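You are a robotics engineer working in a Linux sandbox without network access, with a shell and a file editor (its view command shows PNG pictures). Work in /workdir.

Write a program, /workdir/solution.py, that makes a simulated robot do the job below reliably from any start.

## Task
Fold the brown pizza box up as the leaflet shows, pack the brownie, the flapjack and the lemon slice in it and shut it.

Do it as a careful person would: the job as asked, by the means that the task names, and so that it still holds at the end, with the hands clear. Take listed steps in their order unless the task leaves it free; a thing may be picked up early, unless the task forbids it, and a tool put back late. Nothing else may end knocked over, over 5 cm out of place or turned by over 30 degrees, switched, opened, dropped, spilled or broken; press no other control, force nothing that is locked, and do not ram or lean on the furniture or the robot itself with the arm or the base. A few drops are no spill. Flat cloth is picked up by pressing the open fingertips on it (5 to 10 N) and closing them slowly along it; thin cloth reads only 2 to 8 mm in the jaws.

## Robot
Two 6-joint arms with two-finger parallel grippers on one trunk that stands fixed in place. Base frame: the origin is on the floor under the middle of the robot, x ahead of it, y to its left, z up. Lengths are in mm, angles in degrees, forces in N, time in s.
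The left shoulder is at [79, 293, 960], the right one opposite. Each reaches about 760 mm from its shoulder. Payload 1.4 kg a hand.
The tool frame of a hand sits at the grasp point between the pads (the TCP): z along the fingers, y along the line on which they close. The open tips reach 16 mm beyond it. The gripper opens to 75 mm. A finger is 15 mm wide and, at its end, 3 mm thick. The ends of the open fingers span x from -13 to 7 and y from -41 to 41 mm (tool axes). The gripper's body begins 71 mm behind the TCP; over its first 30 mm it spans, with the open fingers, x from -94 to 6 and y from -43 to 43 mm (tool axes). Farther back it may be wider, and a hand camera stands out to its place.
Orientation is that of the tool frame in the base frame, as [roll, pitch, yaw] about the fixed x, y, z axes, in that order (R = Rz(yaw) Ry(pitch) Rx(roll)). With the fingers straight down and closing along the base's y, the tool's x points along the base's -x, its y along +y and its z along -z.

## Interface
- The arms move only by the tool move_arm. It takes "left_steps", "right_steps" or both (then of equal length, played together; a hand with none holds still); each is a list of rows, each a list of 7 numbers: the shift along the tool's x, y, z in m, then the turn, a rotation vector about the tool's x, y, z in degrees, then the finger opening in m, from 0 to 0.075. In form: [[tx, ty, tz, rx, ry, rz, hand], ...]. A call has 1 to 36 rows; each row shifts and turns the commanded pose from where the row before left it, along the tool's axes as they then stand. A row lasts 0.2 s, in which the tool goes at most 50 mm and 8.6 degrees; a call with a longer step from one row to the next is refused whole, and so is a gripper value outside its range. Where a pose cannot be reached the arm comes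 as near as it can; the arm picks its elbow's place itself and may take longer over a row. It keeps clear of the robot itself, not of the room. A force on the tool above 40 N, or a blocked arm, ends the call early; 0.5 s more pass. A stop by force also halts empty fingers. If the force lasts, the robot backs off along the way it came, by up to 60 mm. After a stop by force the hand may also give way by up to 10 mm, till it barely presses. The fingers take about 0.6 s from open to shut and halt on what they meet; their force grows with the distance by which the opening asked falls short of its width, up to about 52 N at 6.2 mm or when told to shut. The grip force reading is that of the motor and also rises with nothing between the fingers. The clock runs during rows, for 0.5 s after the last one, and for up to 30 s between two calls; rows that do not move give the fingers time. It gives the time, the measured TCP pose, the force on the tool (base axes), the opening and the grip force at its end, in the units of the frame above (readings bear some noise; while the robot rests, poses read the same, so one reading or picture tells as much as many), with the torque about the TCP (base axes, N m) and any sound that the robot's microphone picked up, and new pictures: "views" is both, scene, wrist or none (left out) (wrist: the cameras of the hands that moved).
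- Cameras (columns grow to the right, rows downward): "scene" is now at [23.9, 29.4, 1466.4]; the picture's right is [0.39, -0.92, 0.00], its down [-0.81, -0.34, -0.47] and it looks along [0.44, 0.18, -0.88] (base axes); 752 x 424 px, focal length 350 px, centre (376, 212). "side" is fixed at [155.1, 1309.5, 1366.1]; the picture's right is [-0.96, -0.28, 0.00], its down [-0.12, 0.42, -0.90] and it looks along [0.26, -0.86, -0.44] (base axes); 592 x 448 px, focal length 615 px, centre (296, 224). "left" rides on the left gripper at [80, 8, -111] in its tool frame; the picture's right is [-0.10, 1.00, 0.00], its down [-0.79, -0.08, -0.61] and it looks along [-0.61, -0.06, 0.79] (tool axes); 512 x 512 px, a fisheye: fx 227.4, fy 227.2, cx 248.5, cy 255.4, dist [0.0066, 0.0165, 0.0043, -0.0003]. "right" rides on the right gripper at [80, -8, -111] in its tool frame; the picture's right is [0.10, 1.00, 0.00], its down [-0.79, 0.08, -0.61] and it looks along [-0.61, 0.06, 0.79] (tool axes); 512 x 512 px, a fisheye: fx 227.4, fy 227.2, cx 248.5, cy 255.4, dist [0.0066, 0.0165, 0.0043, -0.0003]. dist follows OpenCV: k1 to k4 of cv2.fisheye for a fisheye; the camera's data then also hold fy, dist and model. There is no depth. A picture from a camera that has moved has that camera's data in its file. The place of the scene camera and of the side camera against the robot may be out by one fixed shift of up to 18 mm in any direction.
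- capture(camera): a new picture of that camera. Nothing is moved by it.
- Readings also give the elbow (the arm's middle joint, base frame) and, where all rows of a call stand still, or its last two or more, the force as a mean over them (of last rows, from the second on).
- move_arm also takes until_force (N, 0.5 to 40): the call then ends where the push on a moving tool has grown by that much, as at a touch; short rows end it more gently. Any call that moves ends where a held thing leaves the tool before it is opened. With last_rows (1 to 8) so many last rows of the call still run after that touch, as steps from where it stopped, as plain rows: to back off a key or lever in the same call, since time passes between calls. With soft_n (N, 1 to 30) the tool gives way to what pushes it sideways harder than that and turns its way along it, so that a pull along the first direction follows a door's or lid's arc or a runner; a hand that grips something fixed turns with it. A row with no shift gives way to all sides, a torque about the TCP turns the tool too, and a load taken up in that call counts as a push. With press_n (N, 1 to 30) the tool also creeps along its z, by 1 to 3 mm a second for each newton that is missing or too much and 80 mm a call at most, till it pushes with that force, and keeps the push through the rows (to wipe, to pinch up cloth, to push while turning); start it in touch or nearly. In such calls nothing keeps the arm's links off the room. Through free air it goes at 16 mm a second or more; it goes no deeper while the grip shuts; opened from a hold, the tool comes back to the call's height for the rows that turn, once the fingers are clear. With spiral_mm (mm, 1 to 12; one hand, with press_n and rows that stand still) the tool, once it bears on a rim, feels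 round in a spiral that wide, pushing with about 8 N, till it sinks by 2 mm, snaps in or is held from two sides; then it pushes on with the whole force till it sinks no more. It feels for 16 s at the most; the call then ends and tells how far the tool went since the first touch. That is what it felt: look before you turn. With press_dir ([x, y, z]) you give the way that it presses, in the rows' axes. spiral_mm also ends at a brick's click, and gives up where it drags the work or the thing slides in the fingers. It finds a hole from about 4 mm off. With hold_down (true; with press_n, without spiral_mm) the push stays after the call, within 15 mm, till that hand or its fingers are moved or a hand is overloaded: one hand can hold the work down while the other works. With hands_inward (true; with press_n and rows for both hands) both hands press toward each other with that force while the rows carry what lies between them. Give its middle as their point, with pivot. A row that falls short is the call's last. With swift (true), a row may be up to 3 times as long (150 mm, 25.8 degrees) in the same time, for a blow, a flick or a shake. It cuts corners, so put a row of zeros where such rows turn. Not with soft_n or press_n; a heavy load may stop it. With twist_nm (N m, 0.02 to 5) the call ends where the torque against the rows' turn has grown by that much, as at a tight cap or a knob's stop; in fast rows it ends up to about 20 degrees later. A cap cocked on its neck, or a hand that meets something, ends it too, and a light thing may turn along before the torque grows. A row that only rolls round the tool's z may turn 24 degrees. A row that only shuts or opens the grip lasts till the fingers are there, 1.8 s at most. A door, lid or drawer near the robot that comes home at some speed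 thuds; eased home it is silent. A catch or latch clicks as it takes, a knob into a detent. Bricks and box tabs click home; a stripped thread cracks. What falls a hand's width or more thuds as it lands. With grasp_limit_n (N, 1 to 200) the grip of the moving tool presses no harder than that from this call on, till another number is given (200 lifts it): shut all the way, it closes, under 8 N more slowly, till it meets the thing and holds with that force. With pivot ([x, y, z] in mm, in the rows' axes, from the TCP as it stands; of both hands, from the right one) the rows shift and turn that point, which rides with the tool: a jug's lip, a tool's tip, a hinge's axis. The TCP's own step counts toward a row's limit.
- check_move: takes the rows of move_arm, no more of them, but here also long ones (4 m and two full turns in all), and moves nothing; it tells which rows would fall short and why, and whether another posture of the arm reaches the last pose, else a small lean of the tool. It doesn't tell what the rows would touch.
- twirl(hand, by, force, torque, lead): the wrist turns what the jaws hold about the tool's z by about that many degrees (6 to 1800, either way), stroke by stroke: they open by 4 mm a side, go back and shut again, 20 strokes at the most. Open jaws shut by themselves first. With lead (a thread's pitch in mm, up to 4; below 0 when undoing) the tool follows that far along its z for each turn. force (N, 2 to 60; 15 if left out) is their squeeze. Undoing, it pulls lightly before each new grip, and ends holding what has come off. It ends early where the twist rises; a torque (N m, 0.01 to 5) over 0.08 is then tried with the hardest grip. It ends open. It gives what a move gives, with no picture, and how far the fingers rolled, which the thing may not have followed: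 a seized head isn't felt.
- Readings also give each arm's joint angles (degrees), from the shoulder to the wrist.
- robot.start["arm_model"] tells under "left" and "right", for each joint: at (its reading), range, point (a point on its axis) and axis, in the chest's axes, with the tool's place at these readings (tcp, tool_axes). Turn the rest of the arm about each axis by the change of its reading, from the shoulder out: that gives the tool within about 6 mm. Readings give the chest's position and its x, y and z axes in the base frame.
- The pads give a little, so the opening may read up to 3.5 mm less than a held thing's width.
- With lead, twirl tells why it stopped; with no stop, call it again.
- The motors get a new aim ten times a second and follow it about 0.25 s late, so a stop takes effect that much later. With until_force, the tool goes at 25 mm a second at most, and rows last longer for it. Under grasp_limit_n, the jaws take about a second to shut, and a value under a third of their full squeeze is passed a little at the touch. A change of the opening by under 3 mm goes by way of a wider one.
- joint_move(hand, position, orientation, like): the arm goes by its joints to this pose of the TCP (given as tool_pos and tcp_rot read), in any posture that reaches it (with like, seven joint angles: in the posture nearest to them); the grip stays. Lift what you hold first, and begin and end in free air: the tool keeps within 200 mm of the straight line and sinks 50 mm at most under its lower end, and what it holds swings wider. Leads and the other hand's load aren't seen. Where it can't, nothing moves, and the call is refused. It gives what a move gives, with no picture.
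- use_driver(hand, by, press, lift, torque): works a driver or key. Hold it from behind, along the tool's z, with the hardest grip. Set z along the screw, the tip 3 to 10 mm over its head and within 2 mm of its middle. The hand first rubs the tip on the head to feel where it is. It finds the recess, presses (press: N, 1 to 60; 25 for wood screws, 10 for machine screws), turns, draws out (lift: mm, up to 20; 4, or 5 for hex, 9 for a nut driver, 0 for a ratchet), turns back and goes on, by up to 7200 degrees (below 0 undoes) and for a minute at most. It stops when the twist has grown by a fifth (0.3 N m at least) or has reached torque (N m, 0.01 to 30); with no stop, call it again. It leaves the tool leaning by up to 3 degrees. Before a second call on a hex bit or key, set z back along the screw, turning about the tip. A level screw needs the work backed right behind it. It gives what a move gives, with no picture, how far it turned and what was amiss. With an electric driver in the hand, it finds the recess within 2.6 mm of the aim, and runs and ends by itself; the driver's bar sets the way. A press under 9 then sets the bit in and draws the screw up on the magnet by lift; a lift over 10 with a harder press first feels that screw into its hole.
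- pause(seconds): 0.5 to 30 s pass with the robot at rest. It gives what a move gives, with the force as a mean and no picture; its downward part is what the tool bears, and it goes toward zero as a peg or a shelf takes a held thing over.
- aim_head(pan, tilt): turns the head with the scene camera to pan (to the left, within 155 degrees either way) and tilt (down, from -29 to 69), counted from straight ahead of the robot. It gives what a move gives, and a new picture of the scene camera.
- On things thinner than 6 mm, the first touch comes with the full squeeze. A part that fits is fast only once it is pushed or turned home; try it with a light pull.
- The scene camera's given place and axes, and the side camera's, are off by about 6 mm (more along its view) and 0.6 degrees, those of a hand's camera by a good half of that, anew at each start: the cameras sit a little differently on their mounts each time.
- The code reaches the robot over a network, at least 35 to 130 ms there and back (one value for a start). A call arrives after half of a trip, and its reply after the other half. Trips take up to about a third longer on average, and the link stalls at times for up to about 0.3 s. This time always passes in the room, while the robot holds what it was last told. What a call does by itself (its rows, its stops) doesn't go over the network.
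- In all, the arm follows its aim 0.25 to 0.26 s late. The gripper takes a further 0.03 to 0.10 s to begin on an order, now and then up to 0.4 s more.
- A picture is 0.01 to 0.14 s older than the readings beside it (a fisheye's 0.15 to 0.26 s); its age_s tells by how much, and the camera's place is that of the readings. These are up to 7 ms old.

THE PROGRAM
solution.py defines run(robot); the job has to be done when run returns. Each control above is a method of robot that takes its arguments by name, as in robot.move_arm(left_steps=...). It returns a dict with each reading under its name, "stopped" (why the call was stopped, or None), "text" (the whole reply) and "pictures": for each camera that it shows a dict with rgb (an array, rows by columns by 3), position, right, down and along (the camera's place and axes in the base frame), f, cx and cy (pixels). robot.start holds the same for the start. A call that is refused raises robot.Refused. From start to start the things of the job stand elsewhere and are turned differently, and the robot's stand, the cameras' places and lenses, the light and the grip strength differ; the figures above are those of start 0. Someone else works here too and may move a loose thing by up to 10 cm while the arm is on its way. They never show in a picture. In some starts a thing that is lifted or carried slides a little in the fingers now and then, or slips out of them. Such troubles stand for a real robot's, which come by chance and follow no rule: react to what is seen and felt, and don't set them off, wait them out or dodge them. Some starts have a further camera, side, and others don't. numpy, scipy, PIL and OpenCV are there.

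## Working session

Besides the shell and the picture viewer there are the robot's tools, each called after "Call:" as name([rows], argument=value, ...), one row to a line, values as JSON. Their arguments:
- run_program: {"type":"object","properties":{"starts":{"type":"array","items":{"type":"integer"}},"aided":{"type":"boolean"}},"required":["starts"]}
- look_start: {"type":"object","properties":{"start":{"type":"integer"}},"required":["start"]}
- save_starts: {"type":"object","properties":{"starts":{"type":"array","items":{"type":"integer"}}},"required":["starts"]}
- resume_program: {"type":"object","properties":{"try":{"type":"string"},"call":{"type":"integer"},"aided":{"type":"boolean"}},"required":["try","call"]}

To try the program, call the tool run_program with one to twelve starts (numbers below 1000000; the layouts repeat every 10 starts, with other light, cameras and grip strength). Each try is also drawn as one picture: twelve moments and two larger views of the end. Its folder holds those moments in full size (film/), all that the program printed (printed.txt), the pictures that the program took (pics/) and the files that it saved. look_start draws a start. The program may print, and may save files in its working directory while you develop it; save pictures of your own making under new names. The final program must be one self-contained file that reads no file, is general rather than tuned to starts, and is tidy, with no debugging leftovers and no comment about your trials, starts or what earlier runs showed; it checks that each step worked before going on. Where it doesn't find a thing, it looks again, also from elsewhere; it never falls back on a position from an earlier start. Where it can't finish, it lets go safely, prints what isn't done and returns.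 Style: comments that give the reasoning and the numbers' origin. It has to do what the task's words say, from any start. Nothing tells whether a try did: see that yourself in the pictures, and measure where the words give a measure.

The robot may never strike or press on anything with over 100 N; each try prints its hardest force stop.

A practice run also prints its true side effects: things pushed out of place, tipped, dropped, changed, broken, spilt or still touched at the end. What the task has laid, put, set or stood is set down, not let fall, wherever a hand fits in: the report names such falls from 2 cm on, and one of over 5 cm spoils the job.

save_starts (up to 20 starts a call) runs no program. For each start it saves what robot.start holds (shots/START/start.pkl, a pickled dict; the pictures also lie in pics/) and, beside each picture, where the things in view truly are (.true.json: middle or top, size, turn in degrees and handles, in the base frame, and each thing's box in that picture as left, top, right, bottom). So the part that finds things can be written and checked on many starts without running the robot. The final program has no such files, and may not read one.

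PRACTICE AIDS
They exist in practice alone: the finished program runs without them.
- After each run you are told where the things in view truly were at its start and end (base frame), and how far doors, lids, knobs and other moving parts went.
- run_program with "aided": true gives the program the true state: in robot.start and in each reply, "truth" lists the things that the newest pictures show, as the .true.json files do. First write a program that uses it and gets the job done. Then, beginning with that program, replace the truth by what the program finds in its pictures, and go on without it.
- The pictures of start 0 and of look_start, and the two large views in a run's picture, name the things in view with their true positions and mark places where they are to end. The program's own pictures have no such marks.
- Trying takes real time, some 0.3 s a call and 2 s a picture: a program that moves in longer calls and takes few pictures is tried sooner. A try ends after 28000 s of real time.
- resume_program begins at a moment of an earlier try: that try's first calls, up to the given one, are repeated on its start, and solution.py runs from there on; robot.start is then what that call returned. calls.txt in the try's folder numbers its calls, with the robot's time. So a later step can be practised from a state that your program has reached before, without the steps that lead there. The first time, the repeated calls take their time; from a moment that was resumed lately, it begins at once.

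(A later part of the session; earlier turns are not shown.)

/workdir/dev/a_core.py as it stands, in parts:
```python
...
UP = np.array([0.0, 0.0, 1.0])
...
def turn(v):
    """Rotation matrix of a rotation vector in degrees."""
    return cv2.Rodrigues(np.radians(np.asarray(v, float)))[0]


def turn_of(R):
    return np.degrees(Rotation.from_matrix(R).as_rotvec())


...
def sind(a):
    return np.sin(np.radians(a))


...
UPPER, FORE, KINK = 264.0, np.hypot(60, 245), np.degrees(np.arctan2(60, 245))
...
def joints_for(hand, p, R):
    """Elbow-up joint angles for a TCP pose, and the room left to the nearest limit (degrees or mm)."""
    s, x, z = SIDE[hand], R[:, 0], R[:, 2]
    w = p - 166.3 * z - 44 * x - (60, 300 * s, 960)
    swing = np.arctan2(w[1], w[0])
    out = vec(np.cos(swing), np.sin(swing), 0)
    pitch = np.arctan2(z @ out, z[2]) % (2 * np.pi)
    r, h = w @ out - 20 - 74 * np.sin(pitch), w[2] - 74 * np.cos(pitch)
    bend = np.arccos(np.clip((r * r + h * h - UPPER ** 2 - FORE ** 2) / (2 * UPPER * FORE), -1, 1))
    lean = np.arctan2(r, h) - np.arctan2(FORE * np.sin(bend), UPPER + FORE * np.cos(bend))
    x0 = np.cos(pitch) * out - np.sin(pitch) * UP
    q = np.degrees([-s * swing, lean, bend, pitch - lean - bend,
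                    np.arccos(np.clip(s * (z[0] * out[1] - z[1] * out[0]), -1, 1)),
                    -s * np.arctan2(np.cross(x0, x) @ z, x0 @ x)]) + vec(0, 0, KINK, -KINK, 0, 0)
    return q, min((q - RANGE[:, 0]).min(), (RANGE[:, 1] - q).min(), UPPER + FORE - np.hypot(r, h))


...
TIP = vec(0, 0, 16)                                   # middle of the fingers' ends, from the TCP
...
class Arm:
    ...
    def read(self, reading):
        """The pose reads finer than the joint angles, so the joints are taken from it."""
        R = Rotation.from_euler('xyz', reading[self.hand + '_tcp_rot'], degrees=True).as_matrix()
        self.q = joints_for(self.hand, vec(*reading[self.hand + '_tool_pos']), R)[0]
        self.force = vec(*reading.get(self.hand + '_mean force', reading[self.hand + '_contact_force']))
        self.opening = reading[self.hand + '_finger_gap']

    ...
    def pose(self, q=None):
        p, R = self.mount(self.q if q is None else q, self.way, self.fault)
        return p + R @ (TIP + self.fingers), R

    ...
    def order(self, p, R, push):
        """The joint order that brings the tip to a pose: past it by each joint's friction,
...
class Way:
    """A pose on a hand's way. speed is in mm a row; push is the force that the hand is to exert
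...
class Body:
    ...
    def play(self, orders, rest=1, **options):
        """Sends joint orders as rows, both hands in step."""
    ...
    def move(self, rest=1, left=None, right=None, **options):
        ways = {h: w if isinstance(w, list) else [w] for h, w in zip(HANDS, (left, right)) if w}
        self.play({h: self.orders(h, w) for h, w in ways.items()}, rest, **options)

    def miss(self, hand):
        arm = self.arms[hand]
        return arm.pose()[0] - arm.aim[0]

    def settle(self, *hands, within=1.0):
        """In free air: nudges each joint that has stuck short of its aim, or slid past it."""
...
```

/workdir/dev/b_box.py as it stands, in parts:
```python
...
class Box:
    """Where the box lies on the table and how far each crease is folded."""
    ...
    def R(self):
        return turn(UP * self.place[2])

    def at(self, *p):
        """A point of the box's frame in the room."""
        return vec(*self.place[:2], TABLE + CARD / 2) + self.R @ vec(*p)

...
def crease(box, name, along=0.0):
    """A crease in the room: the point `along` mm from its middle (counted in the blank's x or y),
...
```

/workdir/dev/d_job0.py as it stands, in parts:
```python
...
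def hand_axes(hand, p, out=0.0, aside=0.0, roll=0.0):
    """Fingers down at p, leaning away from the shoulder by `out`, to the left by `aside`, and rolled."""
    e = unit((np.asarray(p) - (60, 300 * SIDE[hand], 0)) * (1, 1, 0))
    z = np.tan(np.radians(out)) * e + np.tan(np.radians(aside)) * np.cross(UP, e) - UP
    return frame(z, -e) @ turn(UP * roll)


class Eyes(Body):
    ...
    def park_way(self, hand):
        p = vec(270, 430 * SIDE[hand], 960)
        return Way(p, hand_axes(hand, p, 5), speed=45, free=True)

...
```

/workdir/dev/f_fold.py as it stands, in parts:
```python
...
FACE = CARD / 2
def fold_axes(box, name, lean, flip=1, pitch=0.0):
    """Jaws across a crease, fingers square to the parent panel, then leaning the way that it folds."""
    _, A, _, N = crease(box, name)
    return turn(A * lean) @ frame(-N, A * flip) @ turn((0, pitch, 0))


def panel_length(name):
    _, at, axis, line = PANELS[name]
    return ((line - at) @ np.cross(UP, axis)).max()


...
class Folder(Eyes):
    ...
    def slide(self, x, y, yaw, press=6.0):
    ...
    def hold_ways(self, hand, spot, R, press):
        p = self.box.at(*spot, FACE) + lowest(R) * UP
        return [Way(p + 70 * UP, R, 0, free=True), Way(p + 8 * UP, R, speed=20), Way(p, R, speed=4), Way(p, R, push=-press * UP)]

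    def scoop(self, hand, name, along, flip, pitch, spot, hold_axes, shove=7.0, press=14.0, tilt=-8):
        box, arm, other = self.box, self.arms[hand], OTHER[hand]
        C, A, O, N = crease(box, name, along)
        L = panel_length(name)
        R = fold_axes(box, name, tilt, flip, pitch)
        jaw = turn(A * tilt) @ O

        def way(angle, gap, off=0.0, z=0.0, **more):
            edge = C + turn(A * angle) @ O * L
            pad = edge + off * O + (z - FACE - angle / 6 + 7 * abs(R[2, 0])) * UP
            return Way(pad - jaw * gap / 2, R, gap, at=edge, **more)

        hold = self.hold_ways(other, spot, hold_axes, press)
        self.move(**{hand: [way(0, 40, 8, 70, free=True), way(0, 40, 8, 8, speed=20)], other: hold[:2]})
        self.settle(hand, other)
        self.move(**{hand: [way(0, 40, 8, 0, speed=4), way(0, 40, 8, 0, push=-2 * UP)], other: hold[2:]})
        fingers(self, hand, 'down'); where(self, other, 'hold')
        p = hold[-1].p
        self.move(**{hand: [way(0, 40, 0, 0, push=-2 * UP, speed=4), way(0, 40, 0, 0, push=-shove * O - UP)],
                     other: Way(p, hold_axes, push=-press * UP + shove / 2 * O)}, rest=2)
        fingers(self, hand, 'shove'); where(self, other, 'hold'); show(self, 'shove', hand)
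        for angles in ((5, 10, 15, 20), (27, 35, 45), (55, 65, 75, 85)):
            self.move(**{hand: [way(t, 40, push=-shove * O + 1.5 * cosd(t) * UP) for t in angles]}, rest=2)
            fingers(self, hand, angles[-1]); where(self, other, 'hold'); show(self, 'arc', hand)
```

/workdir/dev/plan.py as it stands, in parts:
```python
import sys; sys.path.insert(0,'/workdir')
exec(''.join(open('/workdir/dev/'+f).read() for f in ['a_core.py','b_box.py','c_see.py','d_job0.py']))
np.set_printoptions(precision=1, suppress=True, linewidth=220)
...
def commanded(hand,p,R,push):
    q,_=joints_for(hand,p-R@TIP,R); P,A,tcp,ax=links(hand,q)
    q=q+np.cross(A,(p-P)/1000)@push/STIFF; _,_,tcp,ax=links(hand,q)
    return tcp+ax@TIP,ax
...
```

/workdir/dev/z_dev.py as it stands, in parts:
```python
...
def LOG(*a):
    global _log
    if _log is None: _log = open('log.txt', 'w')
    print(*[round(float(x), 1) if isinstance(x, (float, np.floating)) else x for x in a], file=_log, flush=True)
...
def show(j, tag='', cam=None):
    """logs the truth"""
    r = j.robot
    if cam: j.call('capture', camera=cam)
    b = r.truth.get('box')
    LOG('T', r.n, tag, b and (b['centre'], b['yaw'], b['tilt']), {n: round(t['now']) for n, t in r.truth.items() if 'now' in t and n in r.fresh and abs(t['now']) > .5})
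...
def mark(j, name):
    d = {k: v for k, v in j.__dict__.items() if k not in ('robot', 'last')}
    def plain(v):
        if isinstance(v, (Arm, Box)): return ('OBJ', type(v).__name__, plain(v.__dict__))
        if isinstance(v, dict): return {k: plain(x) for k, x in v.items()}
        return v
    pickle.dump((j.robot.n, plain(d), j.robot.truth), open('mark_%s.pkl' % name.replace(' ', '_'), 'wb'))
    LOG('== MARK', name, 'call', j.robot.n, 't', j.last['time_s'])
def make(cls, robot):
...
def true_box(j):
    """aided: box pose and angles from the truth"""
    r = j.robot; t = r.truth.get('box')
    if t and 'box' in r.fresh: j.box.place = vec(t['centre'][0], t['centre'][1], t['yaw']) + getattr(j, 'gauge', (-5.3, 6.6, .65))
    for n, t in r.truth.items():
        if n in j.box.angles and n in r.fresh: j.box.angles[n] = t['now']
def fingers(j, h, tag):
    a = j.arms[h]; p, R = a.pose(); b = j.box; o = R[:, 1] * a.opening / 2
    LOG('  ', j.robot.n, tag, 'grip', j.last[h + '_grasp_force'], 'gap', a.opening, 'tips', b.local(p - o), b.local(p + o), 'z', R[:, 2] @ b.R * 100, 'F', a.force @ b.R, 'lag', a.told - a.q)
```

```bash
cd /workdir/dev; ../lg 260; ./vw . film
```

```text
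 29 slid l at [-31. 319.8 1.6] miss [0.5 -0.3 0.2] lag [-0.5 2.7 -0.2 -0.7 1. -0.2] F [-2.9 -3.1 7.2] gap 0.0
 29 slid r at [4.8 -76. 2.7] miss [-4.6 -7.1 0.6] lag [0.5 2.9 0.3 -2.2 -0.3 0.6] F [-3.4 -7.9 7.4] gap 0.2
T 32 slid ([414.0, 217.0, 742.0], -3.0, 0) {}
[408.7 223.6 -2.4]
== MARK A call 32 t 68.0
 # 37 ['stops so far: 1', 'stopped in row 8 (right hand): the arm was blocked; the commanded pose is now the measured one']
/workdir/runs/030_start4 ['00_47s', '01_54s', '02_54s', '03_62s', '04_62s', '05_68s', '06_68s', '07_74s', '08_74s', '09_79s', '10_79s', '11_79s']
```

View /workdir/runs/030_start4/film.png

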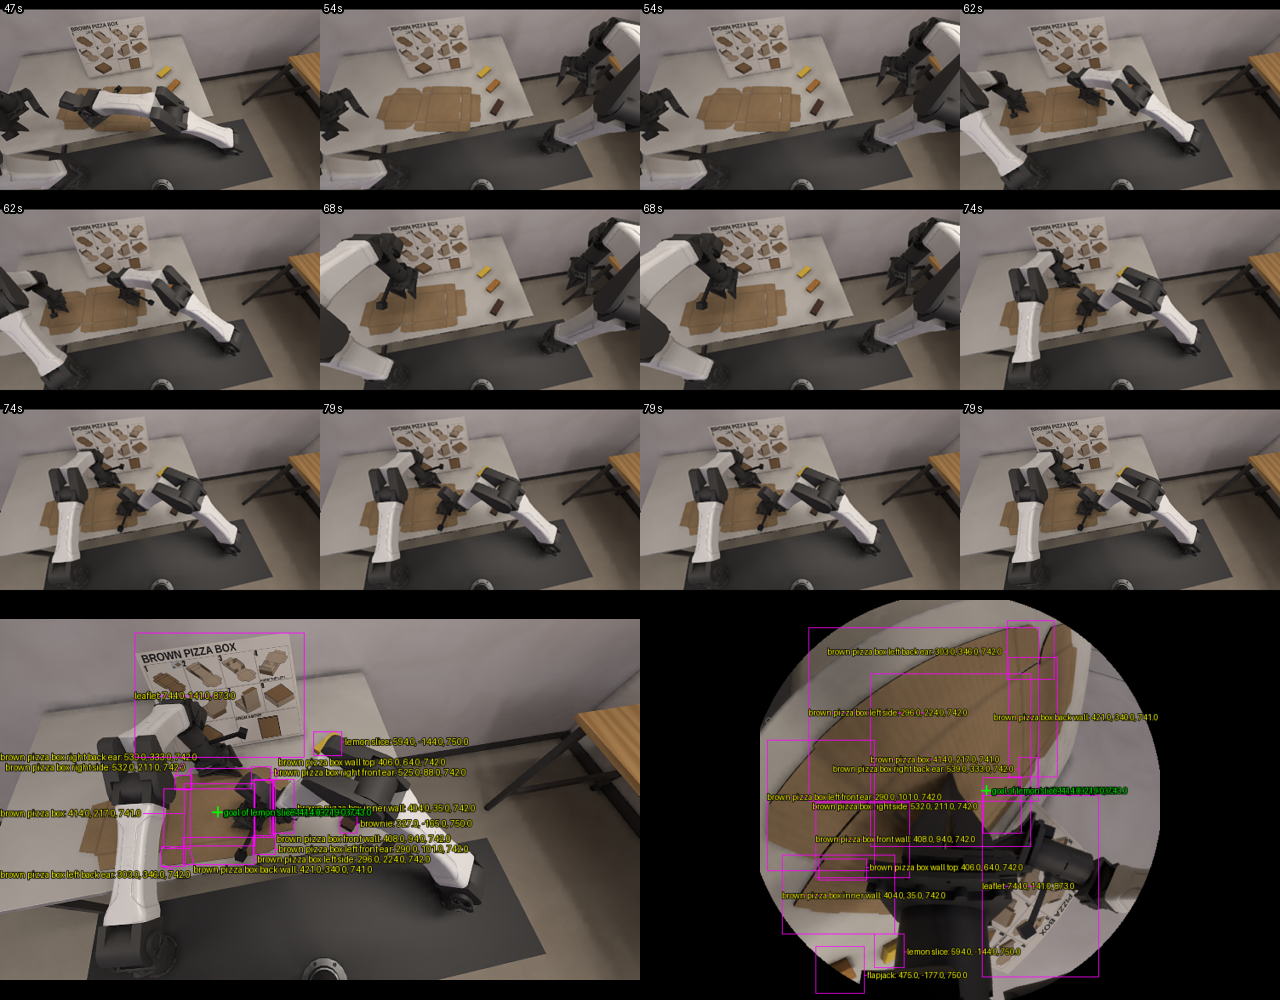

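```bash
cd /workdir/runs/030_start4; ls; tail -3 calls.txt | cut -c1-1500; cat printed.txt | tail -5; grep -l blocked ../*/log.txt ../*/printed.txt 2>/dev/null; grep -B4 -A2 blocked ../0[0-2]*/log.txt | cut -c1-260 | head -40
```

```text
calls.txt
film
film.png
log.txt
mark_A.pkl
pics
printed.txt
solution.py
35 75.4 s move_arm
36 76.4 s move_arm
37 79.1 s move_arm
    ~~~~~~~~~^^^^^^^^^^^^^^^^^^^^^^^^^^^^^^^^^^^^^^^^^^^^^^^^^^^^^^^^^^^^^^^^^^
  File "solution.py", line 230, in play
    raise Failed('a move was cut short: %s' % (reply['stopped'] or [
        line for line in reply['text'].split('\n') if 'out of reach' in line]))
<run_path>.Failed: a move was cut short: stopped in row 8 (right hand): the arm was blocked; the commanded pose is now the measured one
../010_start4/log.txt
../030_start4/log.txt
../010_start4/printed.txt
../030_start4/printed.txt
../010_start4/log.txt-  32  r at [-46.  -13.6  14.5] miss [1.9 1.1 1. ] lag [-0.5 -1.1 -0.9  1.1 -0.9 -0.7] F [-1.  -1.4 -1.5] gap 0.0
../010_start4/log.txt:   # 33 ['stops so far: 1', 'stopped in row 12 (right hand): the arm was blocked (hand on something outside); the commanded pose is now the measured one']
```

```bash
cd /workdir/dev; cat > t5.py <<'EOF'
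exec(open('/workdir/dev/plan.py').read())
b=Box(408.7,223.6,-2.4)
for out,roll,F in ((45,90,14),(45,90,11),(35,90,14),(25,90,14)):
    p=b.at(-45,-35,6); R=hand_axes('right',p,out,0,roll)
    q,room=joints_for('right',p-R@TIP,R); pc,Rc=commanded('right',p,R,-F*UP); qc,rc=joints_for('right',pc-Rc@TIP,Rc)
    print(out,F,q,room,qc,rc,pc-p,np.linalg.norm(pc-p),np.linalg.norm(turn_of(R.T@Rc)))
EOF
python3 t5.py; cat ../runs/010_start4/log.txt | cut -c1-250 | tail -8; grep -h -o "'[^']*'" ../runs/0*/log.txt | sed 's/[0-9.]\+/N/g' | sort | uniq -c | sort -rn | grep -v "^ *[0-9]* '[a-z +-]*'$" | head -20
```

```text
45 14 [ 52.7  53.1  99.5 -17.4  86.   86. ] 31.979189941529626 [ 52.7  58.6 102.9  -3.3  89.2  83.5] 34.474866769917114 [ -54.4  -88.5 -102.7] 146.10126478927398 23.36140406757216
45 11 [ 52.7  53.1  99.5 -17.4  86.   86. ] 31.979189941529626 [ 52.7  57.4 102.2  -6.3  88.6  84.1] 33.94007887811979 [-41.3 -67.5 -84.1] 115.47984227364601 18.34522246016324
35 14 [53.  54.2 88.1  2.8 86.9 85.6] 32.37032804352235 [53.  59.7 91.5 14.2 90.5 83.6] 34.394720199836186 [-48.5 -83.3 -89.9] 131.79397049385537 20.727467440931356
25 14 [53.3 58.9 72.3 23.8 87.9 85.4] 32.56790131046141 [53.3 64.5 75.6 32.2 91.6 83.9] 34.05949866342388 [-39.8 -73.2 -78.9] 114.75356213048659 17.630161156082217
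  32  r at [-46.  -13.6  14.5] miss [1.9 1.1 1. ] lag [-0.5 -1.1 -0.9  1.1 -0.9 -0.7] F [-1.  -1.4 -1.5] gap 0.0
   # 33 ['stops so far: 1', 'stopped in row 12 (right hand): the arm was blocked (hand on something outside); the commanded pose is now the measured one']
     15 'stops so far: N, the hardest at N N'
      7 'the left forearm leant on something, up to N N'
      3 'stopped in row N (left hand): the force on the tool passed its limit at N N (the readings are from after the stop); the commanded pose is now the measured one'
      2 'stops so far: N'
      1 'stopped in row N (right hand): the arm was blocked; the commanded pose is now the measured one'
      1 'stopped in row N (right hand): the arm was blocked (hand on something outside); the commanded pose is now the measured one'
      1 'left hand out of reach, approached as far as the arm can: row N (row N: the arm would meet the other arm; short by N mm and N degrees)'
```

```bash
cd /workdir/dev; sed -i 's/shove=7.0, press=14.0, tilt=-8/shove=6.0, press=11.0, tilt=-8/' f_fold.py
cat > e.py <<'EOF'
def run(robot):
    j = make(Folder, robot); b = j.box
    j.scoop('left', 'side+', -60, 1, 15, (-45, -35), hand_axes('right', b.at(-45, -35, 0), 40, 0, 90))
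    mark(j, 'B')
EOF
../mk -r 030 A f_fold.py e.py && ./dry
```

```text
resume 030_start4 call 32
dry ok {'left': np.float64(6.0), 'leftlag': np.float64(9.0), 'right': np.float64(19.6), 'rightlag': np.float64(8.8)}
```

Call:
resume_program(try="030_start4", call=32, aided=true)

```text
start 4: the program crashed; ended at 77 s after 4 calls; force stops 1, the hardest at 40 N; side effects: none; picture: runs/031_start4/film.png
truly, at the start (base frame, mm): brown pizza box middle [389.0, 133.0, 741.0], turned -11.0 degrees; brownie middle [327.0, -165.0, 750.0], turned 137.0 degrees; brown pizza box inside top [389.0, 135.0, 743.0], turned -11.0 degrees; flapjack middle [475.0, -177.0, 750.0], turned 128.0 degrees; lemon slice middle [594.0, -144.0, 750.0], turned 126.0 degrees; brown pizza box left side middle [273.0, 156.0, 741.0], turned to 0.0 degrees (shut 90.0, open 0.0); brown pizza box back wall middle [412.0, 254.0, 741.0], turned to -0.0 degrees (shut 90.0, open 0.0); brown pizza box left back ear middle [296.0, 276.0, 741.0], turned to 0.0 degrees (shut 90.0, open 0.0); brown pizza box right side middle [505.0, 110.0, 741.0], turned to 0.0 degrees (shut 90.0, open 0.0); brown pizza box front wall middle [365.0, 12.0, 741.0], turned to -0.0 degrees (shut 90.0, open 0.0); brown pizza box left front ear middle [249.0, 35.0, 741.0], turned to -0.0 degrees (shut 90.0, open 0.0); brown pizza box right back ear middle [528.0, 230.0, 741.0], turned to 0.0 degrees (shut 90.0, open 0.0); brown pizza box wall top middle [359.0, -17.0, 741.0], turned to -0.0 degrees (shut 90.0, open 0.0); brown pizza box lid middle [435.0, 370.0, 741.0], turned to 0.0 degrees (shut 90.0, open 0.0); brown pizza box left lid wing middle [330.0, 394.0, 741.0], turned to 0.0 degrees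 (shut 90.0, open 0.0); brown pizza box inner wall middle [353.0, -46.0, 741.0], turned to -0.0 degrees (shut 90.0, open 0.0)
truly, at the end (base frame, mm): brown pizza box middle [414.0, 217.0, 742.0], turned -3.0 degrees; brownie middle [327.0, -165.0, 750.0], turned 137.0 degrees; brown pizza box inside top [414.0, 218.0, 743.0], turned -3.0 degrees; flapjack middle [475.0, -177.0, 750.0], turned 128.0 degrees; lemon slice middle [594.0, -144.0, 750.0], turned 126.0 degrees; brown pizza box right side middle [532.0, 210.0, 742.0], turned to 0.0 degrees (shut 90.0, open 0.0); brown pizza box right front ear middle [525.0, 88.0, 742.0], turned to 0.1 degrees (shut 90.0, open 0.0); brown pizza box left side middle [296.0, 223.0, 742.0], turned to 0.1 degrees (shut 90.0, open 0.0); brown pizza box front wall middle [407.0, 94.0, 742.0], turned to -0.0 degrees (shut 90.0, open 0.0); brown pizza box left front ear middle [290.0, 101.0, 742.0], turned to 0.0 degrees (shut 90.0, open 0.0); brown pizza box wall top middle [406.0, 64.0, 742.0], turned to -0.1 degrees (shut 90.0, open 0.0); brown pizza box inner wall middle [404.0, 34.0, 742.0], turned to 0.2 degrees (shut 90.0, open 0.0); brown pizza box right back ear middle [539.0, 333.0, 742.0], turned to 0.0 degrees (shut 90.0, open 0.0); brown pizza box back wall middle [421.0, 340.0, 742.0], turned to -0.0 degrees (shut 90.0, open 0.0); brown pizza box left back ear middle [303.0, 346.0, 742.0], turned to 0.2 degrees (shut 90.0, open 0.0); leaflet middle [744.0, 141.0, 873.0], turned -88.0 degrees
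truly, parts that move: brown pizza box left side turns from 90 (shut) to 0 (open) degrees: 0 at the start, 0 to 0.1 on the way, 0.1 at the end; brown pizza box back wall turns from 90 (shut) to 0 (open) degrees: -0 at the start, -0 to -0 on the way, -0 at the end; brown pizza box left back ear turns from 90 (shut) to 0 (open) degrees: 0 at the start, 0 to 0.2 on the way, 0.2 at the end; brown pizza box right side turns from 90 (shut) to 0 (open) degrees: 0 at the start, 0 to 0 on the way, 0 at the end; brown pizza box front wall turns from 90 (shut) to 0 (open) degrees: -0 at the start, -0 to -0 on the way, -0 at the end; brown pizza box left front ear turns from 90 (shut) to 0 (open) degrees: -0 at the start, -0 to -0 on the way, 0 at the end; brown pizza box right back ear turns from 90 (shut) to 0 (open) degrees: 0 at the start, 0 to 0 on the way, 0 at the end; brown pizza box wall top turns from 90 (shut) to 0 (open) degrees: -0 at the start, -0.1 to -0 on the way, -0.1 at the end
Traceback (most recent call last):
  File "solution.py", line 743, in run
    j.scoop('left', 'side+', -60, 1, 15, (-45, -35), hand_axes('right', b.at(-45, -35, 0), 40, 0, 90))
    ~~~~~~~^^^^^^^^^^^^^^^^^^^^^^^^^^^^^^^^^^^^^^^^^^^^^^^^^^^^^^^^^^^^^^^^^^^^^^^^^^^^^^^^^^^^^^^^^^^
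  File "solution.py", line 663, in scoop
    self.settle(hand, other)
    ~~~~~~~~~~~^^^^^^^^^^^^^
  File "solution.py", line 262, in settle
    self.play(orders, rest=0)
    ~~~~~~~~~^^^^^^^^^^^^^^^^
  File "solution.py", line 230, in play
    raise Failed('a move was cut short: %s' % (reply['stopped'] or [
<run_path>.Failed: a move was cut short: stopped in row 1 (left hand): the force on the tool passed its limit at 40 N (the readings are from after the stop); the commanded pose is now the measured one
```

```bash
cd /workdir/dev; ../lg 260; ./vw . left
```

```text
 # 36 ['stops so far: 1, the hardest at 40 N', 'stopped in row 1 (left hand): the force on the tool passed its limit at 40 N (the readings are from after the stop); the commanded pose is now the measured one']
/workdir/runs/031_start4 ['045_left']
```

```bash
cd /workdir/dev; python3 - <<'EOF'
s=open('a_core.py').read()
s=s.replace("UPPER + FORE - np.hypot(r, h))","(UPPER + FORE - np.hypot(r, h) - 12) / 1.5)")
s=s.replace('''and the room left to the nearest limit (degrees or mm)."""''','''and the room left to the nearest limit in degrees.
    The last 12 mm of the reach are not used: with a straight elbow, friction reads as 40 N."""''')
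open('a_core.py','w').write(s)
s=open('f_fold.py').read()
s=s.replace("tilt=-8","tilt=-5").replace("way(0, 40,","way(0, 60,").replace("way(t, 40,","way(t, 60 - t / 3,")
open('f_fold.py','w').write(s)
EOF
cat > e.py <<'EOF'
def run(robot):
    j = make(Folder, robot); b = j.box
    j.slide(380, 250, 0)
    j.move(right=j.park_way('right'), left=Way(b.at(-60, 0, 200), hand_axes('left', b.at(-60, 0, 200), 5), 40))
    show(j, 'slid', 'left'); true_box(j); LOG(b.place)
    mark(j, 'A')
    j.scoop('left', 'side+', -40, 1, 10, (-45, -35), hand_axes('right', b.at(-45, -35, 0), 40, 0, 90))
    mark(j, 'B')
EOF
../mk -r 030 A f_fold.py e.py && ./dry
```

```text
resume 030_start4 call 32
dry ok {'left': np.float64(21.7), 'leftlag': np.float64(9.2), 'right': np.float64(16.1), 'rightlag': np.float64(8.8)}
```

Call:
resume_program(try="030_start4", call=32, aided=true)

```text
start 4: the program ran to its end; ended at 100 s after 18 calls; force stops 0; side effects: bake box is still touched; picture: runs/032_start4/film.png
truly, at the start (base frame, mm): brown pizza box middle [389.0, 133.0, 741.0], turned -11.0 degrees; brownie middle [327.0, -165.0, 750.0], turned 137.0 degrees; brown pizza box inside top [389.0, 135.0, 743.0], turned -11.0 degrees; flapjack middle [475.0, -177.0, 750.0], turned 128.0 degrees; lemon slice middle [594.0, -144.0, 750.0], turned 126.0 degrees; brown pizza box left side middle [273.0, 156.0, 741.0], turned to 0.0 degrees (shut 90.0, open 0.0); brown pizza box back wall middle [412.0, 254.0, 741.0], turned to -0.0 degrees (shut 90.0, open 0.0); brown pizza box left back ear middle [296.0, 276.0, 741.0], turned to 0.0 degrees (shut 90.0, open 0.0); brown pizza box right side middle [505.0, 110.0, 741.0], turned to 0.0 degrees (shut 90.0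, open 0.0); brown pizza box front wall middle [365.0, 12.0, 741.0], turned to -0.0 degrees (shut 90.0, open 0.0); brown pizza box left front ear middle [249.0, 35.0, 741.0], turned to -0.0 degrees (shut 90.0, open 0.0); brown pizza box right back ear middle [528.0, 230.0, 741.0], turned to 0.0 degrees (shut 90.0, open 0.0); brown pizza box wall top middle [359.0, -17.0, 741.0], turned to -0.0 degrees (shut 90.0, open 0.0); brown pizza box lid middle [435.0, 370.0, 741.0], turned to 0.0 degrees (shut 90.0, open 0.0); brown pizza box left lid wing middle [330.0, 394.0, 741.0], turned to 0.0 degrees (shut 90.0, open 0.0); brown pizza box inner wall middle [353.0, -46.0, 741.0], turned to -0.0 degrees (shut 90.0, open 0.0)
truly, at the end (base frame, mm): brown pizza box middle [398.0, 232.0, 741.0], turned -2.0 degrees; brownie middle [327.0, -165.0, 750.0], turned 137.0 degrees; brown pizza box inside top [398.0, 233.0, 743.0], turned -2.0 degrees; flapjack middle [475.0, -177.0, 750.0], turned 128.0 degrees; lemon slice middle [594.0, -144.0, 750.0], turned 126.0 degrees; brown pizza box left side middle [280.0, 235.0, 742.0], turned to 0.1 degrees (shut 90.0, open 0.0); brown pizza box front wall middle [394.0, 108.0, 742.0], turned to 0.1 degrees (shut 90.0, open 0.0); brown pizza box right side middle [516.0, 228.0, 741.0], turned to 0.0 degrees (shut 90.0, open 0.0); brown pizza box left front ear middle [276.0, 113.0, 742.0], turned to 0.0 degrees (shut 90.0, open 0.0); brown pizza box wall top middle [393.0, 79.0, 742.0], turned to -0.1 degrees (shut 90.0, open 0.0); brown pizza box right front ear middle [512.0, 106.0, 742.0], turned to 0.1 degrees (shut 90.0, open 0.0); brown pizza box inner wall middle [393.0, 49.0, 742.0], turned to 0.1 degrees (shut 90.0, open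 0.0); brown pizza box back wall middle [402.0, 355.0, 741.0], turned to 0.0 degrees (shut 90.0, open 0.0); brown pizza box left back ear middle [284.0, 358.0, 742.0], turned to 0.2 degrees (shut 90.0, open 0.0); brown pizza box right back ear middle [520.0, 351.0, 742.0], turned to 0.0 degrees (shut 90.0, open 0.0); brown pizza box lid middle [405.0, 473.0, 742.0], turned to -0.0 degrees (shut 90.0, open 0.0)
truly, parts that move: brown pizza box left side turns from 90 (shut) to 0 (open) degrees: 0 at the start, 0 to 0.1 on the way, 0.1 at the end; brown pizza box back wall turns from 90 (shut) to 0 (open) degrees: -0 at the start, -0 to -0 on the way, 0 at the end; brown pizza box left back ear turns from 90 (shut) to 0 (open) degrees: 0 at the start, 0 to 0.2 on the way, 0.2 at the end; brown pizza box right side turns from 90 (shut) to 0 (open) degrees: 0 at the start, 0 to 0 on the way, 0 at the end; brown pizza box front wall turns from 90 (shut) to 0 (open) degrees: -0 at the start, -0 to 0.1 on the way, 0.1 at the end; brown pizza box left front ear turns from 90 (shut) to 0 (open) degrees: -0 at the start, -0 to -0 on the way, 0 at the end; brown pizza box right back ear turns from 90 (shut) to 0 (open) degrees: 0 at the start, 0 to 0 on the way, 0 at the end; brown pizza box wall top turns from 90 (shut) to 0 (open) degrees: -0 at the start, -0.1 to -0 on the way, -0.1 at the end
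```

```bash
cd /workdir/dev; ../lg 260; ./vw . left
```

```text
 34 slid l at [-34.8 237.5 2.4] miss [3.8 -2.5 1.] lag [-0.7 0.7 1.4 -1.4 1.5 -0.1] F [4.6 0.4 5.4] gap 0.0
 34 slid r at [-51.8 -155.1 2.7] miss [0.8 -4.2 0.2] lag [0.7 2.7 0.8 -1. -0.8 0.1] F [-3.1 -6.4 6.9] gap 0.0
T 37 slid ([398.0, 231.0, 742.0], -2.0, 0) {}
[392.7 237.6 -1.4]
== MARK A call 37 t 81.6
 42 down grip 0.0 gap 60.0 tips [148.3 -41.4 1.] [88.6 -41.1 6.8] z [-9.7 -17.4 -98.] F [-4.4 2. 6.6] lag [0.1 2.6 0.8 -1. 0.2 -0.6]
 42 hold r at [-45. -37.7 -1.4] miss [0. -2.7 -4.8] lag [-0.3 5. 2.2 7.9 2.1 -2.] F [-2.5 -2.5 12.3] gap 0.0
 43 shove grip 2.6 gap 60.3 tips [140.7 -42.2 2.] [80.7 -41.5 7.8] z [-9.7 -17.7 -98.] F [6.8 0.3 1.8] lag [0.6 0.5 2.4 7.2 -0.2 -1.4]
 43 hold r at [-43.5 -37.7 -0.8] miss [1.5 -2.7 -4.1] lag [-1.3 4.8 1.8 6.1 4.9 -1.7] F [-3.8 -1.1 12.2] gap 0.0
T 44 shove ([399.0, 231.0, 741.0], -2.0, 0) {}
 45 20 grip 0.1 gap 53.1 tips [95.9 -45.7 9.] [44.5 -43.8 22.5] z [-25.7 -17.9 -95.] F [5.5 0. -1.8] lag [0.2 -1.6 0.3 0.6 -0.6 -0.5]
 45 hold r at [-43.7 -37.5 -0.7] miss [1.3 -2.5 -4.1] lag [-1.3 4.8 1.7 6.3 5. -1.8] F [-3.9 -1.3 11.8] gap 0.0
T 46 arc ([398.0, 232.0, 741.0], -2.0, 0) {}
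 47 45 grip 0.1 gap 45.4 tips [78.9 -44.6 21.5] [35.2 -42.9 33.8] z [-27.3 -17.7 -94.6] F [6.1 0. -1.9] lag [0.3 -1.7 0.9 -0.3 -0.5 0.]
 47 hold r at [-43.7 -37.5 -0.8] miss [1.3 -2.5 -4.2] lag [-1.3 4.8 1.7 6.3 5. -1.8] F [-3.8 -1.2 12.6] gap 0.0
T 48 arc ([398.0, 232.0, 741.0], -2.0, 0) {}
 49 85 grip 0.1 gap 31.1 tips [44. -43.3 29.2] [14.1 -42.1 37.7] z [-27.4 -17.8 -94.5] F [5.7 0.7 -1.9] lag [0.4 -1.6 0.5 -0.7 -0. 1.]
 49 hold r at [-43.7 -37.5 -0.8] miss [1.3 -2.5 -4.2] lag [-1.3 4.8 1.7 6.3 5. -1.8] F [-3.9 -1.5 12.6] gap 0.0
T 50 arc ([398.0, 232.0, 741.0], -2.0, 0) {}
== MARK B call 50 t 99.9
/workdir/runs/032_start4 ['046_left', '053_left', '062_left', '064_left', '066_left', '069_left']
```

```bash
cd /workdir/dev; ./vw . -c 130,200,400,420 -k 3 -n 2 62 64
```

```text
/workdir/runs/032_start4 ['062_left', '064_left']
```

View /workdir/tmp/a.png

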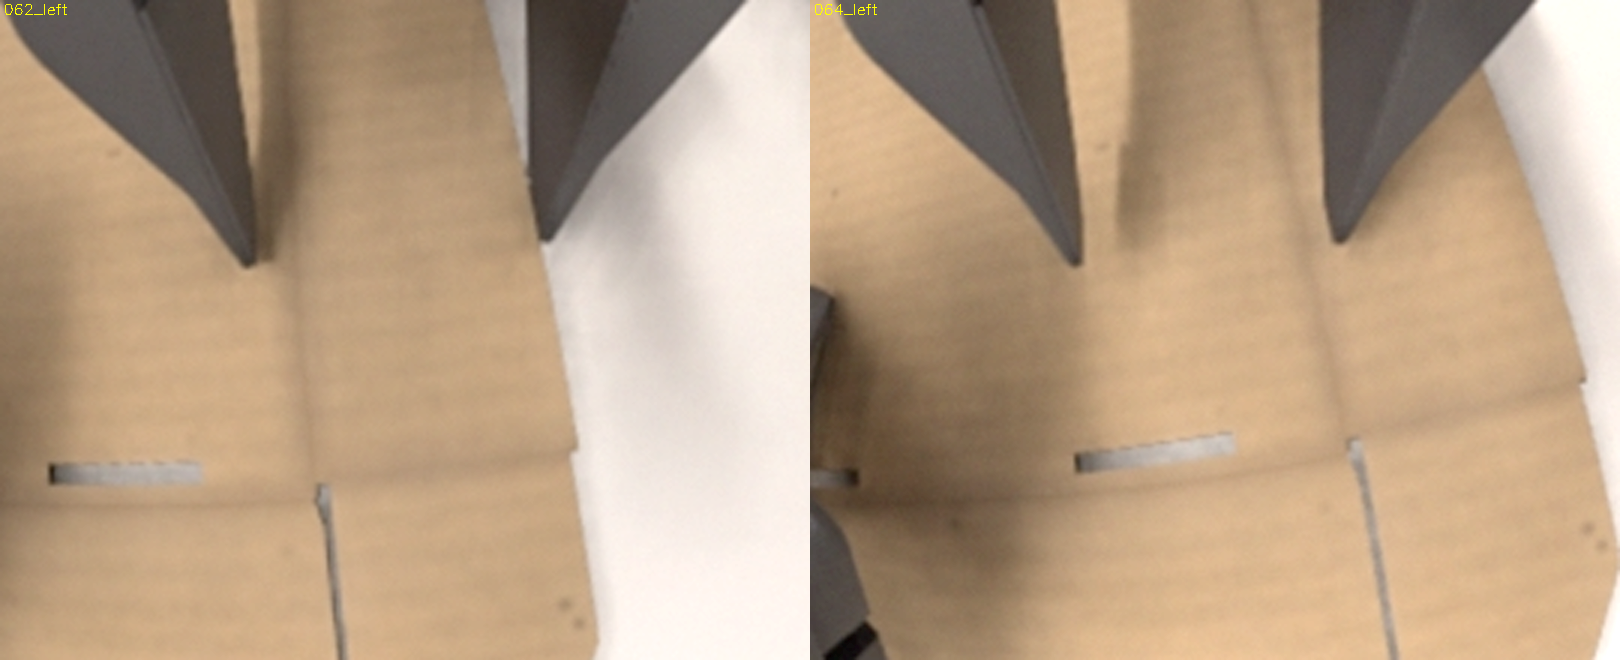

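```bash
cd /workdir/dev; cat > e.py <<'EOF'
def run(robot):
    j = make(Folder, robot); b = j.box; hand = 'left'; name = 'side+'; arm = j.arms[hand]
    Rh = hand_axes('right', b.at(-45, -35, 0), 40, 0, 90)
    hold = j.hold_ways('right', (-45, -35), Rh, 10)
    first = True
    for tilt, shove, down in ((-5, 4, 3), (-5, 7, 4), (-12, 5, 3)):
        C, A, O, N = crease(b, name, -20); L = panel_length(name)
        R = fold_axes(b, name, tilt, 1, 0); jaw = turn(A * tilt) @ O
        def way(angle, gap=70, off=0.0, z=0.0, **more):
            edge = C + turn(A * angle) @ O * L
            return Way(edge + off * O + (z - FACE) * UP - jaw * gap / 2, R, gap, at=edge, **more)
        j.move(left=[way(0, off=7, z=70, free=True), way(0, off=7, z=8, speed=20)], right=hold[:2] if first else None)
        j.settle(hand)
        j.move(left=[way(0, off=7, speed=4), way(0, off=7, push=-down * UP)], right=hold[2:] + [Way(hold[-1].p, Rh, push=-10 * UP + 2.5 * O)] if first else None)
        first = False
        fingers(j, hand, 'down')
        j.move(left=[way(0, push=-down * UP - O, speed=4), way(0, push=-down * UP - shove * O)], rest=2); fingers(j, hand, 'shove')
        def arc(t):
            d = turn(A * t) @ O
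            return way(t, push=-(shove + t / 10) * d + min(t * .13, .7 + t * .065) * np.cross(A, d))
        for part in ((2, 5, 8), (12, 16, 20), (25, 30, 35)):
            j.move(left=[arc(t) for t in part], rest=1); fingers(j, hand, part[-1]); show(j, 'arc', hand)
            if np.linalg.norm(j.miss(hand)) > 18: break
        p, R1 = arm.pose()
        j.move(left=[Way(p, R1), Way(p + 12 * O, R1), Way(p + 12 * O + 40 * UP, R1)]); show(j, 'set', hand); true_box(j)
        if b.angles[name] > 4: break
    mark(j, 'B')
EOF
../mk -r 032 A f_fold.py e.py && ./dry
```

```text
resume 032_start4 call 37
dry ok {'left': np.float64(2.9), 'leftlag': np.float64(16.4), 'right': np.float64(19.6), 'rightlag': np.float64(7.9)}
```

Call:
resume_program(try="032_start4", call=37, aided=true)

```text
start 4: the program ran to its end; ended at 130 s after 40 calls; force stops 0; side effects: bake box is still touched; picture: runs/033_start4/film.png
truly, at the start (base frame, mm): brown pizza box middle [389.0, 133.0, 741.0], turned -11.0 degrees; brownie middle [327.0, -165.0, 750.0], turned 137.0 degrees; brown pizza box inside top [389.0, 135.0, 743.0], turned -11.0 degrees; flapjack middle [475.0, -177.0, 750.0], turned 128.0 degrees; lemon slice middle [594.0, -144.0, 750.0], turned 126.0 degrees; brown pizza box left side middle [273.0, 156.0, 741.0], turned to 0.0 degrees (shut 90.0, open 0.0); brown pizza box back wall middle [412.0, 254.0, 741.0], turned to -0.0 degrees (shut 90.0, open 0.0); brown pizza box left back ear middle [296.0, 276.0, 741.0], turned to 0.0 degrees (shut 90.0, open 0.0); brown pizza box right side middle [505.0, 110.0, 741.0], turned to 0.0 degrees (shut 90.0, open 0.0); brown pizza box front wall middle [365.0, 12.0, 741.0], turned to -0.0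 degrees (shut 90.0, open 0.0); brown pizza box left front ear middle [249.0, 35.0, 741.0], turned to -0.0 degrees (shut 90.0, open 0.0); brown pizza box right back ear middle [528.0, 230.0, 741.0], turned to 0.0 degrees (shut 90.0, open 0.0); brown pizza box wall top middle [359.0, -17.0, 741.0], turned to -0.0 degrees (shut 90.0, open 0.0); brown pizza box lid middle [435.0, 370.0, 741.0], turned to 0.0 degrees (shut 90.0, open 0.0); brown pizza box left lid wing middle [330.0, 394.0, 741.0], turned to 0.0 degrees (shut 90.0, open 0.0); brown pizza box inner wall middle [353.0, -46.0, 741.0], turned to -0.0 degrees (shut 90.0, open 0.0)
truly, at the end (base frame, mm): brown pizza box middle [378.0, 242.0, 741.0], turned 2.0 degrees; brownie middle [327.0, -165.0, 750.0], turned 137.0 degrees; brown pizza box inside top [378.0, 244.0, 743.0], turned 2.0 degrees; flapjack middle [475.0, -177.0, 750.0], turned 128.0 degrees; lemon slice middle [594.0, -144.0, 750.0], turned 126.0 degrees; brown pizza box left side middle [260.0, 239.0, 742.0], turned to 0.4 degrees (shut 90.0, open 0.0); brown pizza box right side middle [497.0, 245.0, 742.0], turned to 0.2 degrees (shut 90.0, open 0.0); brown pizza box front wall middle [382.0, 119.0, 742.0], turned to 0.2 degrees (shut 90.0, open 0.0); brown pizza box left front ear middle [264.0, 116.0, 742.0], turned to 0.3 degrees (shut 90.0, open 0.0); brown pizza box wall top middle [382.0, 89.0, 742.0], turned to -0.1 degrees (shut 90.0, open 0.0); brown pizza box right front ear middle [500.0, 123.0, 742.0], turned to 0.1 degrees (shut 90.0, open 0.0); brown pizza box inner wall middle [383.0, 60.0, 742.0], turned to 0.1 degrees (shut 90.0, open 0.0); brown pizza box right back ear middle [493.0, 368.0, 742.0], turned to 0.0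 degrees (shut 90.0, open 0.0); brown pizza box back wall middle [375.0, 365.0, 741.0], turned to 0.0 degrees (shut 90.0, open 0.0); brown pizza box left back ear middle [257.0, 361.0, 742.0], turned to 0.3 degrees (shut 90.0, open 0.0); brown pizza box right lid wing middle [480.0, 490.0, 742.0], turned to 0.3 degrees (shut 90.0, open 0.0)
truly, parts that move: brown pizza box left side turns from 90 (shut) to 0 (open) degrees: 0 at the start, 0 to 0.5 on the way, 0.4 at the end; brown pizza box back wall turns from 90 (shut) to 0 (open) degrees: -0 at the start, -0 to 0.1 on the way, 0 at the end; brown pizza box left back ear turns from 90 (shut) to 0 (open) degrees: 0 at the start, 0 to 0.3 on the way, 0.3 at the end; brown pizza box right side turns from 90 (shut) to 0 (open) degrees: 0 at the start, 0 to 7.8 on the way, 0.2 at the end; brown pizza box front wall turns from 90 (shut) to 0 (open) degrees: -0 at the start, -0 to 0.4 on the way, 0.2 at the end; brown pizza box left front ear turns from 90 (shut) to 0 (open) degrees: -0 at the start, -0 to 0.3 on the way, 0.3 at the end; brown pizza box right back ear turns from 90 (shut) to 0 (open) degrees: 0 at the start, 0 to 0 on the way, 0 at the end; brown pizza box wall top turns from 90 (shut) to 0 (open) degrees: -0 at the start, -0.1 to -0 on the way, -0.1 at the end
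```

```bash
cd /workdir/dev; ../lg 260
```

```text
 42 down grip 0.0 gap 69.9 tips [150.2 -20.1 -0.2] [80.5 -19.5 5.9] z [-8.8 0.4 -99.6] F [0.3 0.7 6.3] lag [0.3 2.6 1. -0.6 1.3 -0.3]
 43 shove grip 1.8 gap 70.0 tips [146.3 -20.5 0.6] [76.5 -19.7 5.8] z [-7.4 0.2 -99.7] F [8.7 0. 3.] lag [0.5 1. 1.9 6.2 1.1 -0.7]
 44 8 grip 2.5 gap 70.5 tips [142.2 -20.8 2.5] [72. -20.1 8.9] z [-9.2 0.3 -99.6] F [5.5 1. -2.3] lag [0.5 -0.8 1. 8.3 0.2 -1.1]
T 45 arc ([399.0, 232.0, 741.0], -2.0, 0) {}
 46 20 grip 3.2 gap 70.6 tips [140.4 -19.1 7.8] [70.1 -18.5 14.2] z [-9. 1.3 -99.6] F [11.5 0.1 -2.6] lag [0.6 -1. 2. 11.2 -0.4 -1.4]
T 47 arc ([398.0, 233.0, 741.0], -1.0, 0) {'side+': 6}
 48 35 grip 0.1 gap 70.0 tips [60. -15.1 10.4] [-5.6 -13.5 34.6] z [-34.5 4.5 -93.8] F [3.9 -0. -1.4] lag [0.3 -0.6 -0.4 1.9 -0.7 -0.8]
T 49 arc ([391.0, 236.0, 741.0], 0.0, 0) {}
T 51 set ([392.0, 236.0, 741.0], 0.0, 0) {}
 56 down grip 0.1 gap 69.9 tips [148.5 -19.4 -0.4] [78.9 -18.8 6.2] z [-9.4 0.4 -99.6] F [-0.2 1.5 8.2] lag [0.3 2.9 1.2 -0.9 1.6 -0.2]
 57 shove grip 2.6 gap 69.9 tips [141.6 -20.3 -0.3] [72. -19.3 6.1] z [-9.3 0.5 -99.6] F [8.3 0.5 4.7] lag [0.7 1.6 3.1 9.5 1. -1.3]
 58 8 grip 3.9 gap 70.2 tips [139.2 -20.6 1.4] [69.3 -19.7 8.4] z [-10. 0.1 -99.5] F [8.8 1. -2.9] lag [0.8 -0.2 1.6 12.4 0.1 -1.5]
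T 59 arc ([392.0, 237.0, 741.0], 0.0, 0) {}
 60 20 grip 4.8 gap 70.8 tips [135.3 -17.4 4.8] [64.9 -17. 12.2] z [-10.5 2. -99.4] F [13.2 0.2 -2.6] lag [0.8 -0.3 2.2 15.2 -0.7 -2.1]
T 61 arc ([388.0, 238.0, 741.0], 0.0, 0) {'side+': 3}
 62 35 grip 5.6 gap 71.0 tips [124.1 -12.3 8.9] [53.7 -12.6 17.8] z [-12.5 4.2 -99.1] F [12.1 0.5 -3.7] lag [0.9 -0.2 2.6 17. -1.4 -2.4]
T 63 arc ([378.0, 242.0, 741.0], 1.0, 0) {'side+': 8}
T 65 set ([378.0, 242.0, 741.0], 1.0, 0) {}
 70 down grip 0.1 gap 69.6 tips [151.9 -19.5 0.3] [83.8 -19. 14.6] z [-20.5 0.3 -97.9] F [2.1 1.3 8.] lag [0.4 2.4 1.5 -1.2 1.4 -0.3]
 71 shove grip 1.7 gap 70.1 tips [143.5 -19.5 1.5] [74.9 -18.8 15.7] z [-20.3 0.6 -97.9] F [8.8 0.2 2.8] lag [0.6 1. 1.9 6.6 0.9 -0.9]
 72 8 grip 3.0 gap 70.5 tips [140.9 -19.7 3.7] [72.1 -18.9 18.8] z [-21.4 0.6 -97.7] F [4.1 0.7 -2.1] lag [0.7 -0.6 0.9 9.6 0. -1.2]
T 73 arc ([379.0, 242.0, 741.0], 1.0, 0) {'side+': 1}
 74 20 grip 0.0 gap 69.9 tips [86. -18.1 11.1] [21.8 -16.6 38.7] z [-39.4 2.5 -91.9] F [2.5 0.1 -0.1] lag [0.4 -0.7 0.1 3. 0.1 -0.8]
T 75 arc ([378.0, 242.0, 741.0], 2.0, 0) {}
T 77 set ([378.0, 242.0, 741.0], 2.0, 0) {}
== MARK B call 77 t 129.4
```

```bash
cd /workdir/dev; cat > e.py <<'EOF'
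def run(robot):
    j = make(Folder, robot); b = j.box; hand = 'left'; name = 'side+'; arm = j.arms[hand]
    Rh = hand_axes('right', b.at(-45, -35, 0), 40, 0, 90)
    hold = j.hold_ways('right', (-45, -35), Rh, 11)
    first = True
    for tilt, shove, down, top in ((-4, 6, 4, 35), (-4, 6, 4, 45), (-4, 6, 4, 70)):
        C, A, O, N = crease(b, name, -20); L = panel_length(name); t0 = b.angles[name]
        R = fold_axes(b, name, tilt, 1, 0); jaw = turn(A * tilt) @ O
        def way(angle, gap=72, off=0.0, z=0.0, **more):
            edge = C + turn(A * angle) @ O * L
            return Way(edge + off * O + (z - FACE - L * sind(t0)) * UP - jaw * gap / 2, R, gap, at=edge, **more)
        j.move(left=[way(t0, off=7, z=70, free=True), way(t0, off=7, z=8, speed=20)], right=hold[:2] if first else None)
        j.settle(hand)
        j.move(left=[way(t0, off=7, speed=4), way(t0, off=7, push=-down * UP)], right=hold[2:] + [Way(hold[-1].p, Rh, push=-11 * UP + 3 * O)] if first else None)
        first = False
        fingers(j, hand, 'down')
        j.move(left=[way(t0, push=-down * UP - O, speed=4), way(t0, push=-down * UP - shove * O)], rest=1); fingers(j, hand, 'shove')
        orders = [(arm.order(w.p, w.R, w.push), 72) for w in [way(t, push=-shove * O + 3 * UP) for t in np.linspace(t0, top, 5)[1:]]]
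        w = way(top, off=5); orders.append((arm.order(w.p, w.R, w.push), 72))
        j.play({hand: orders}, rest=0); fingers(j, hand, 'up'); show(j, 'arc', hand)
        p, R1 = arm.pose()
        j.move(left=[Way(p, R1), Way(way(0, off=10).p * (1, 1, 0) + (p[2] + 20) * UP, R)]); show(j, 'set', hand); true_box(j)
    mark(j, 'B')
EOF
../mk -r 032 A f_fold.py e.py && ./dry
```

```text
resume 032_start4 call 37
dry ok {'left': np.float64(20.7), 'leftlag': np.float64(9.3), 'right': np.float64(19.6), 'rightlag': np.float64(8.8)}
```

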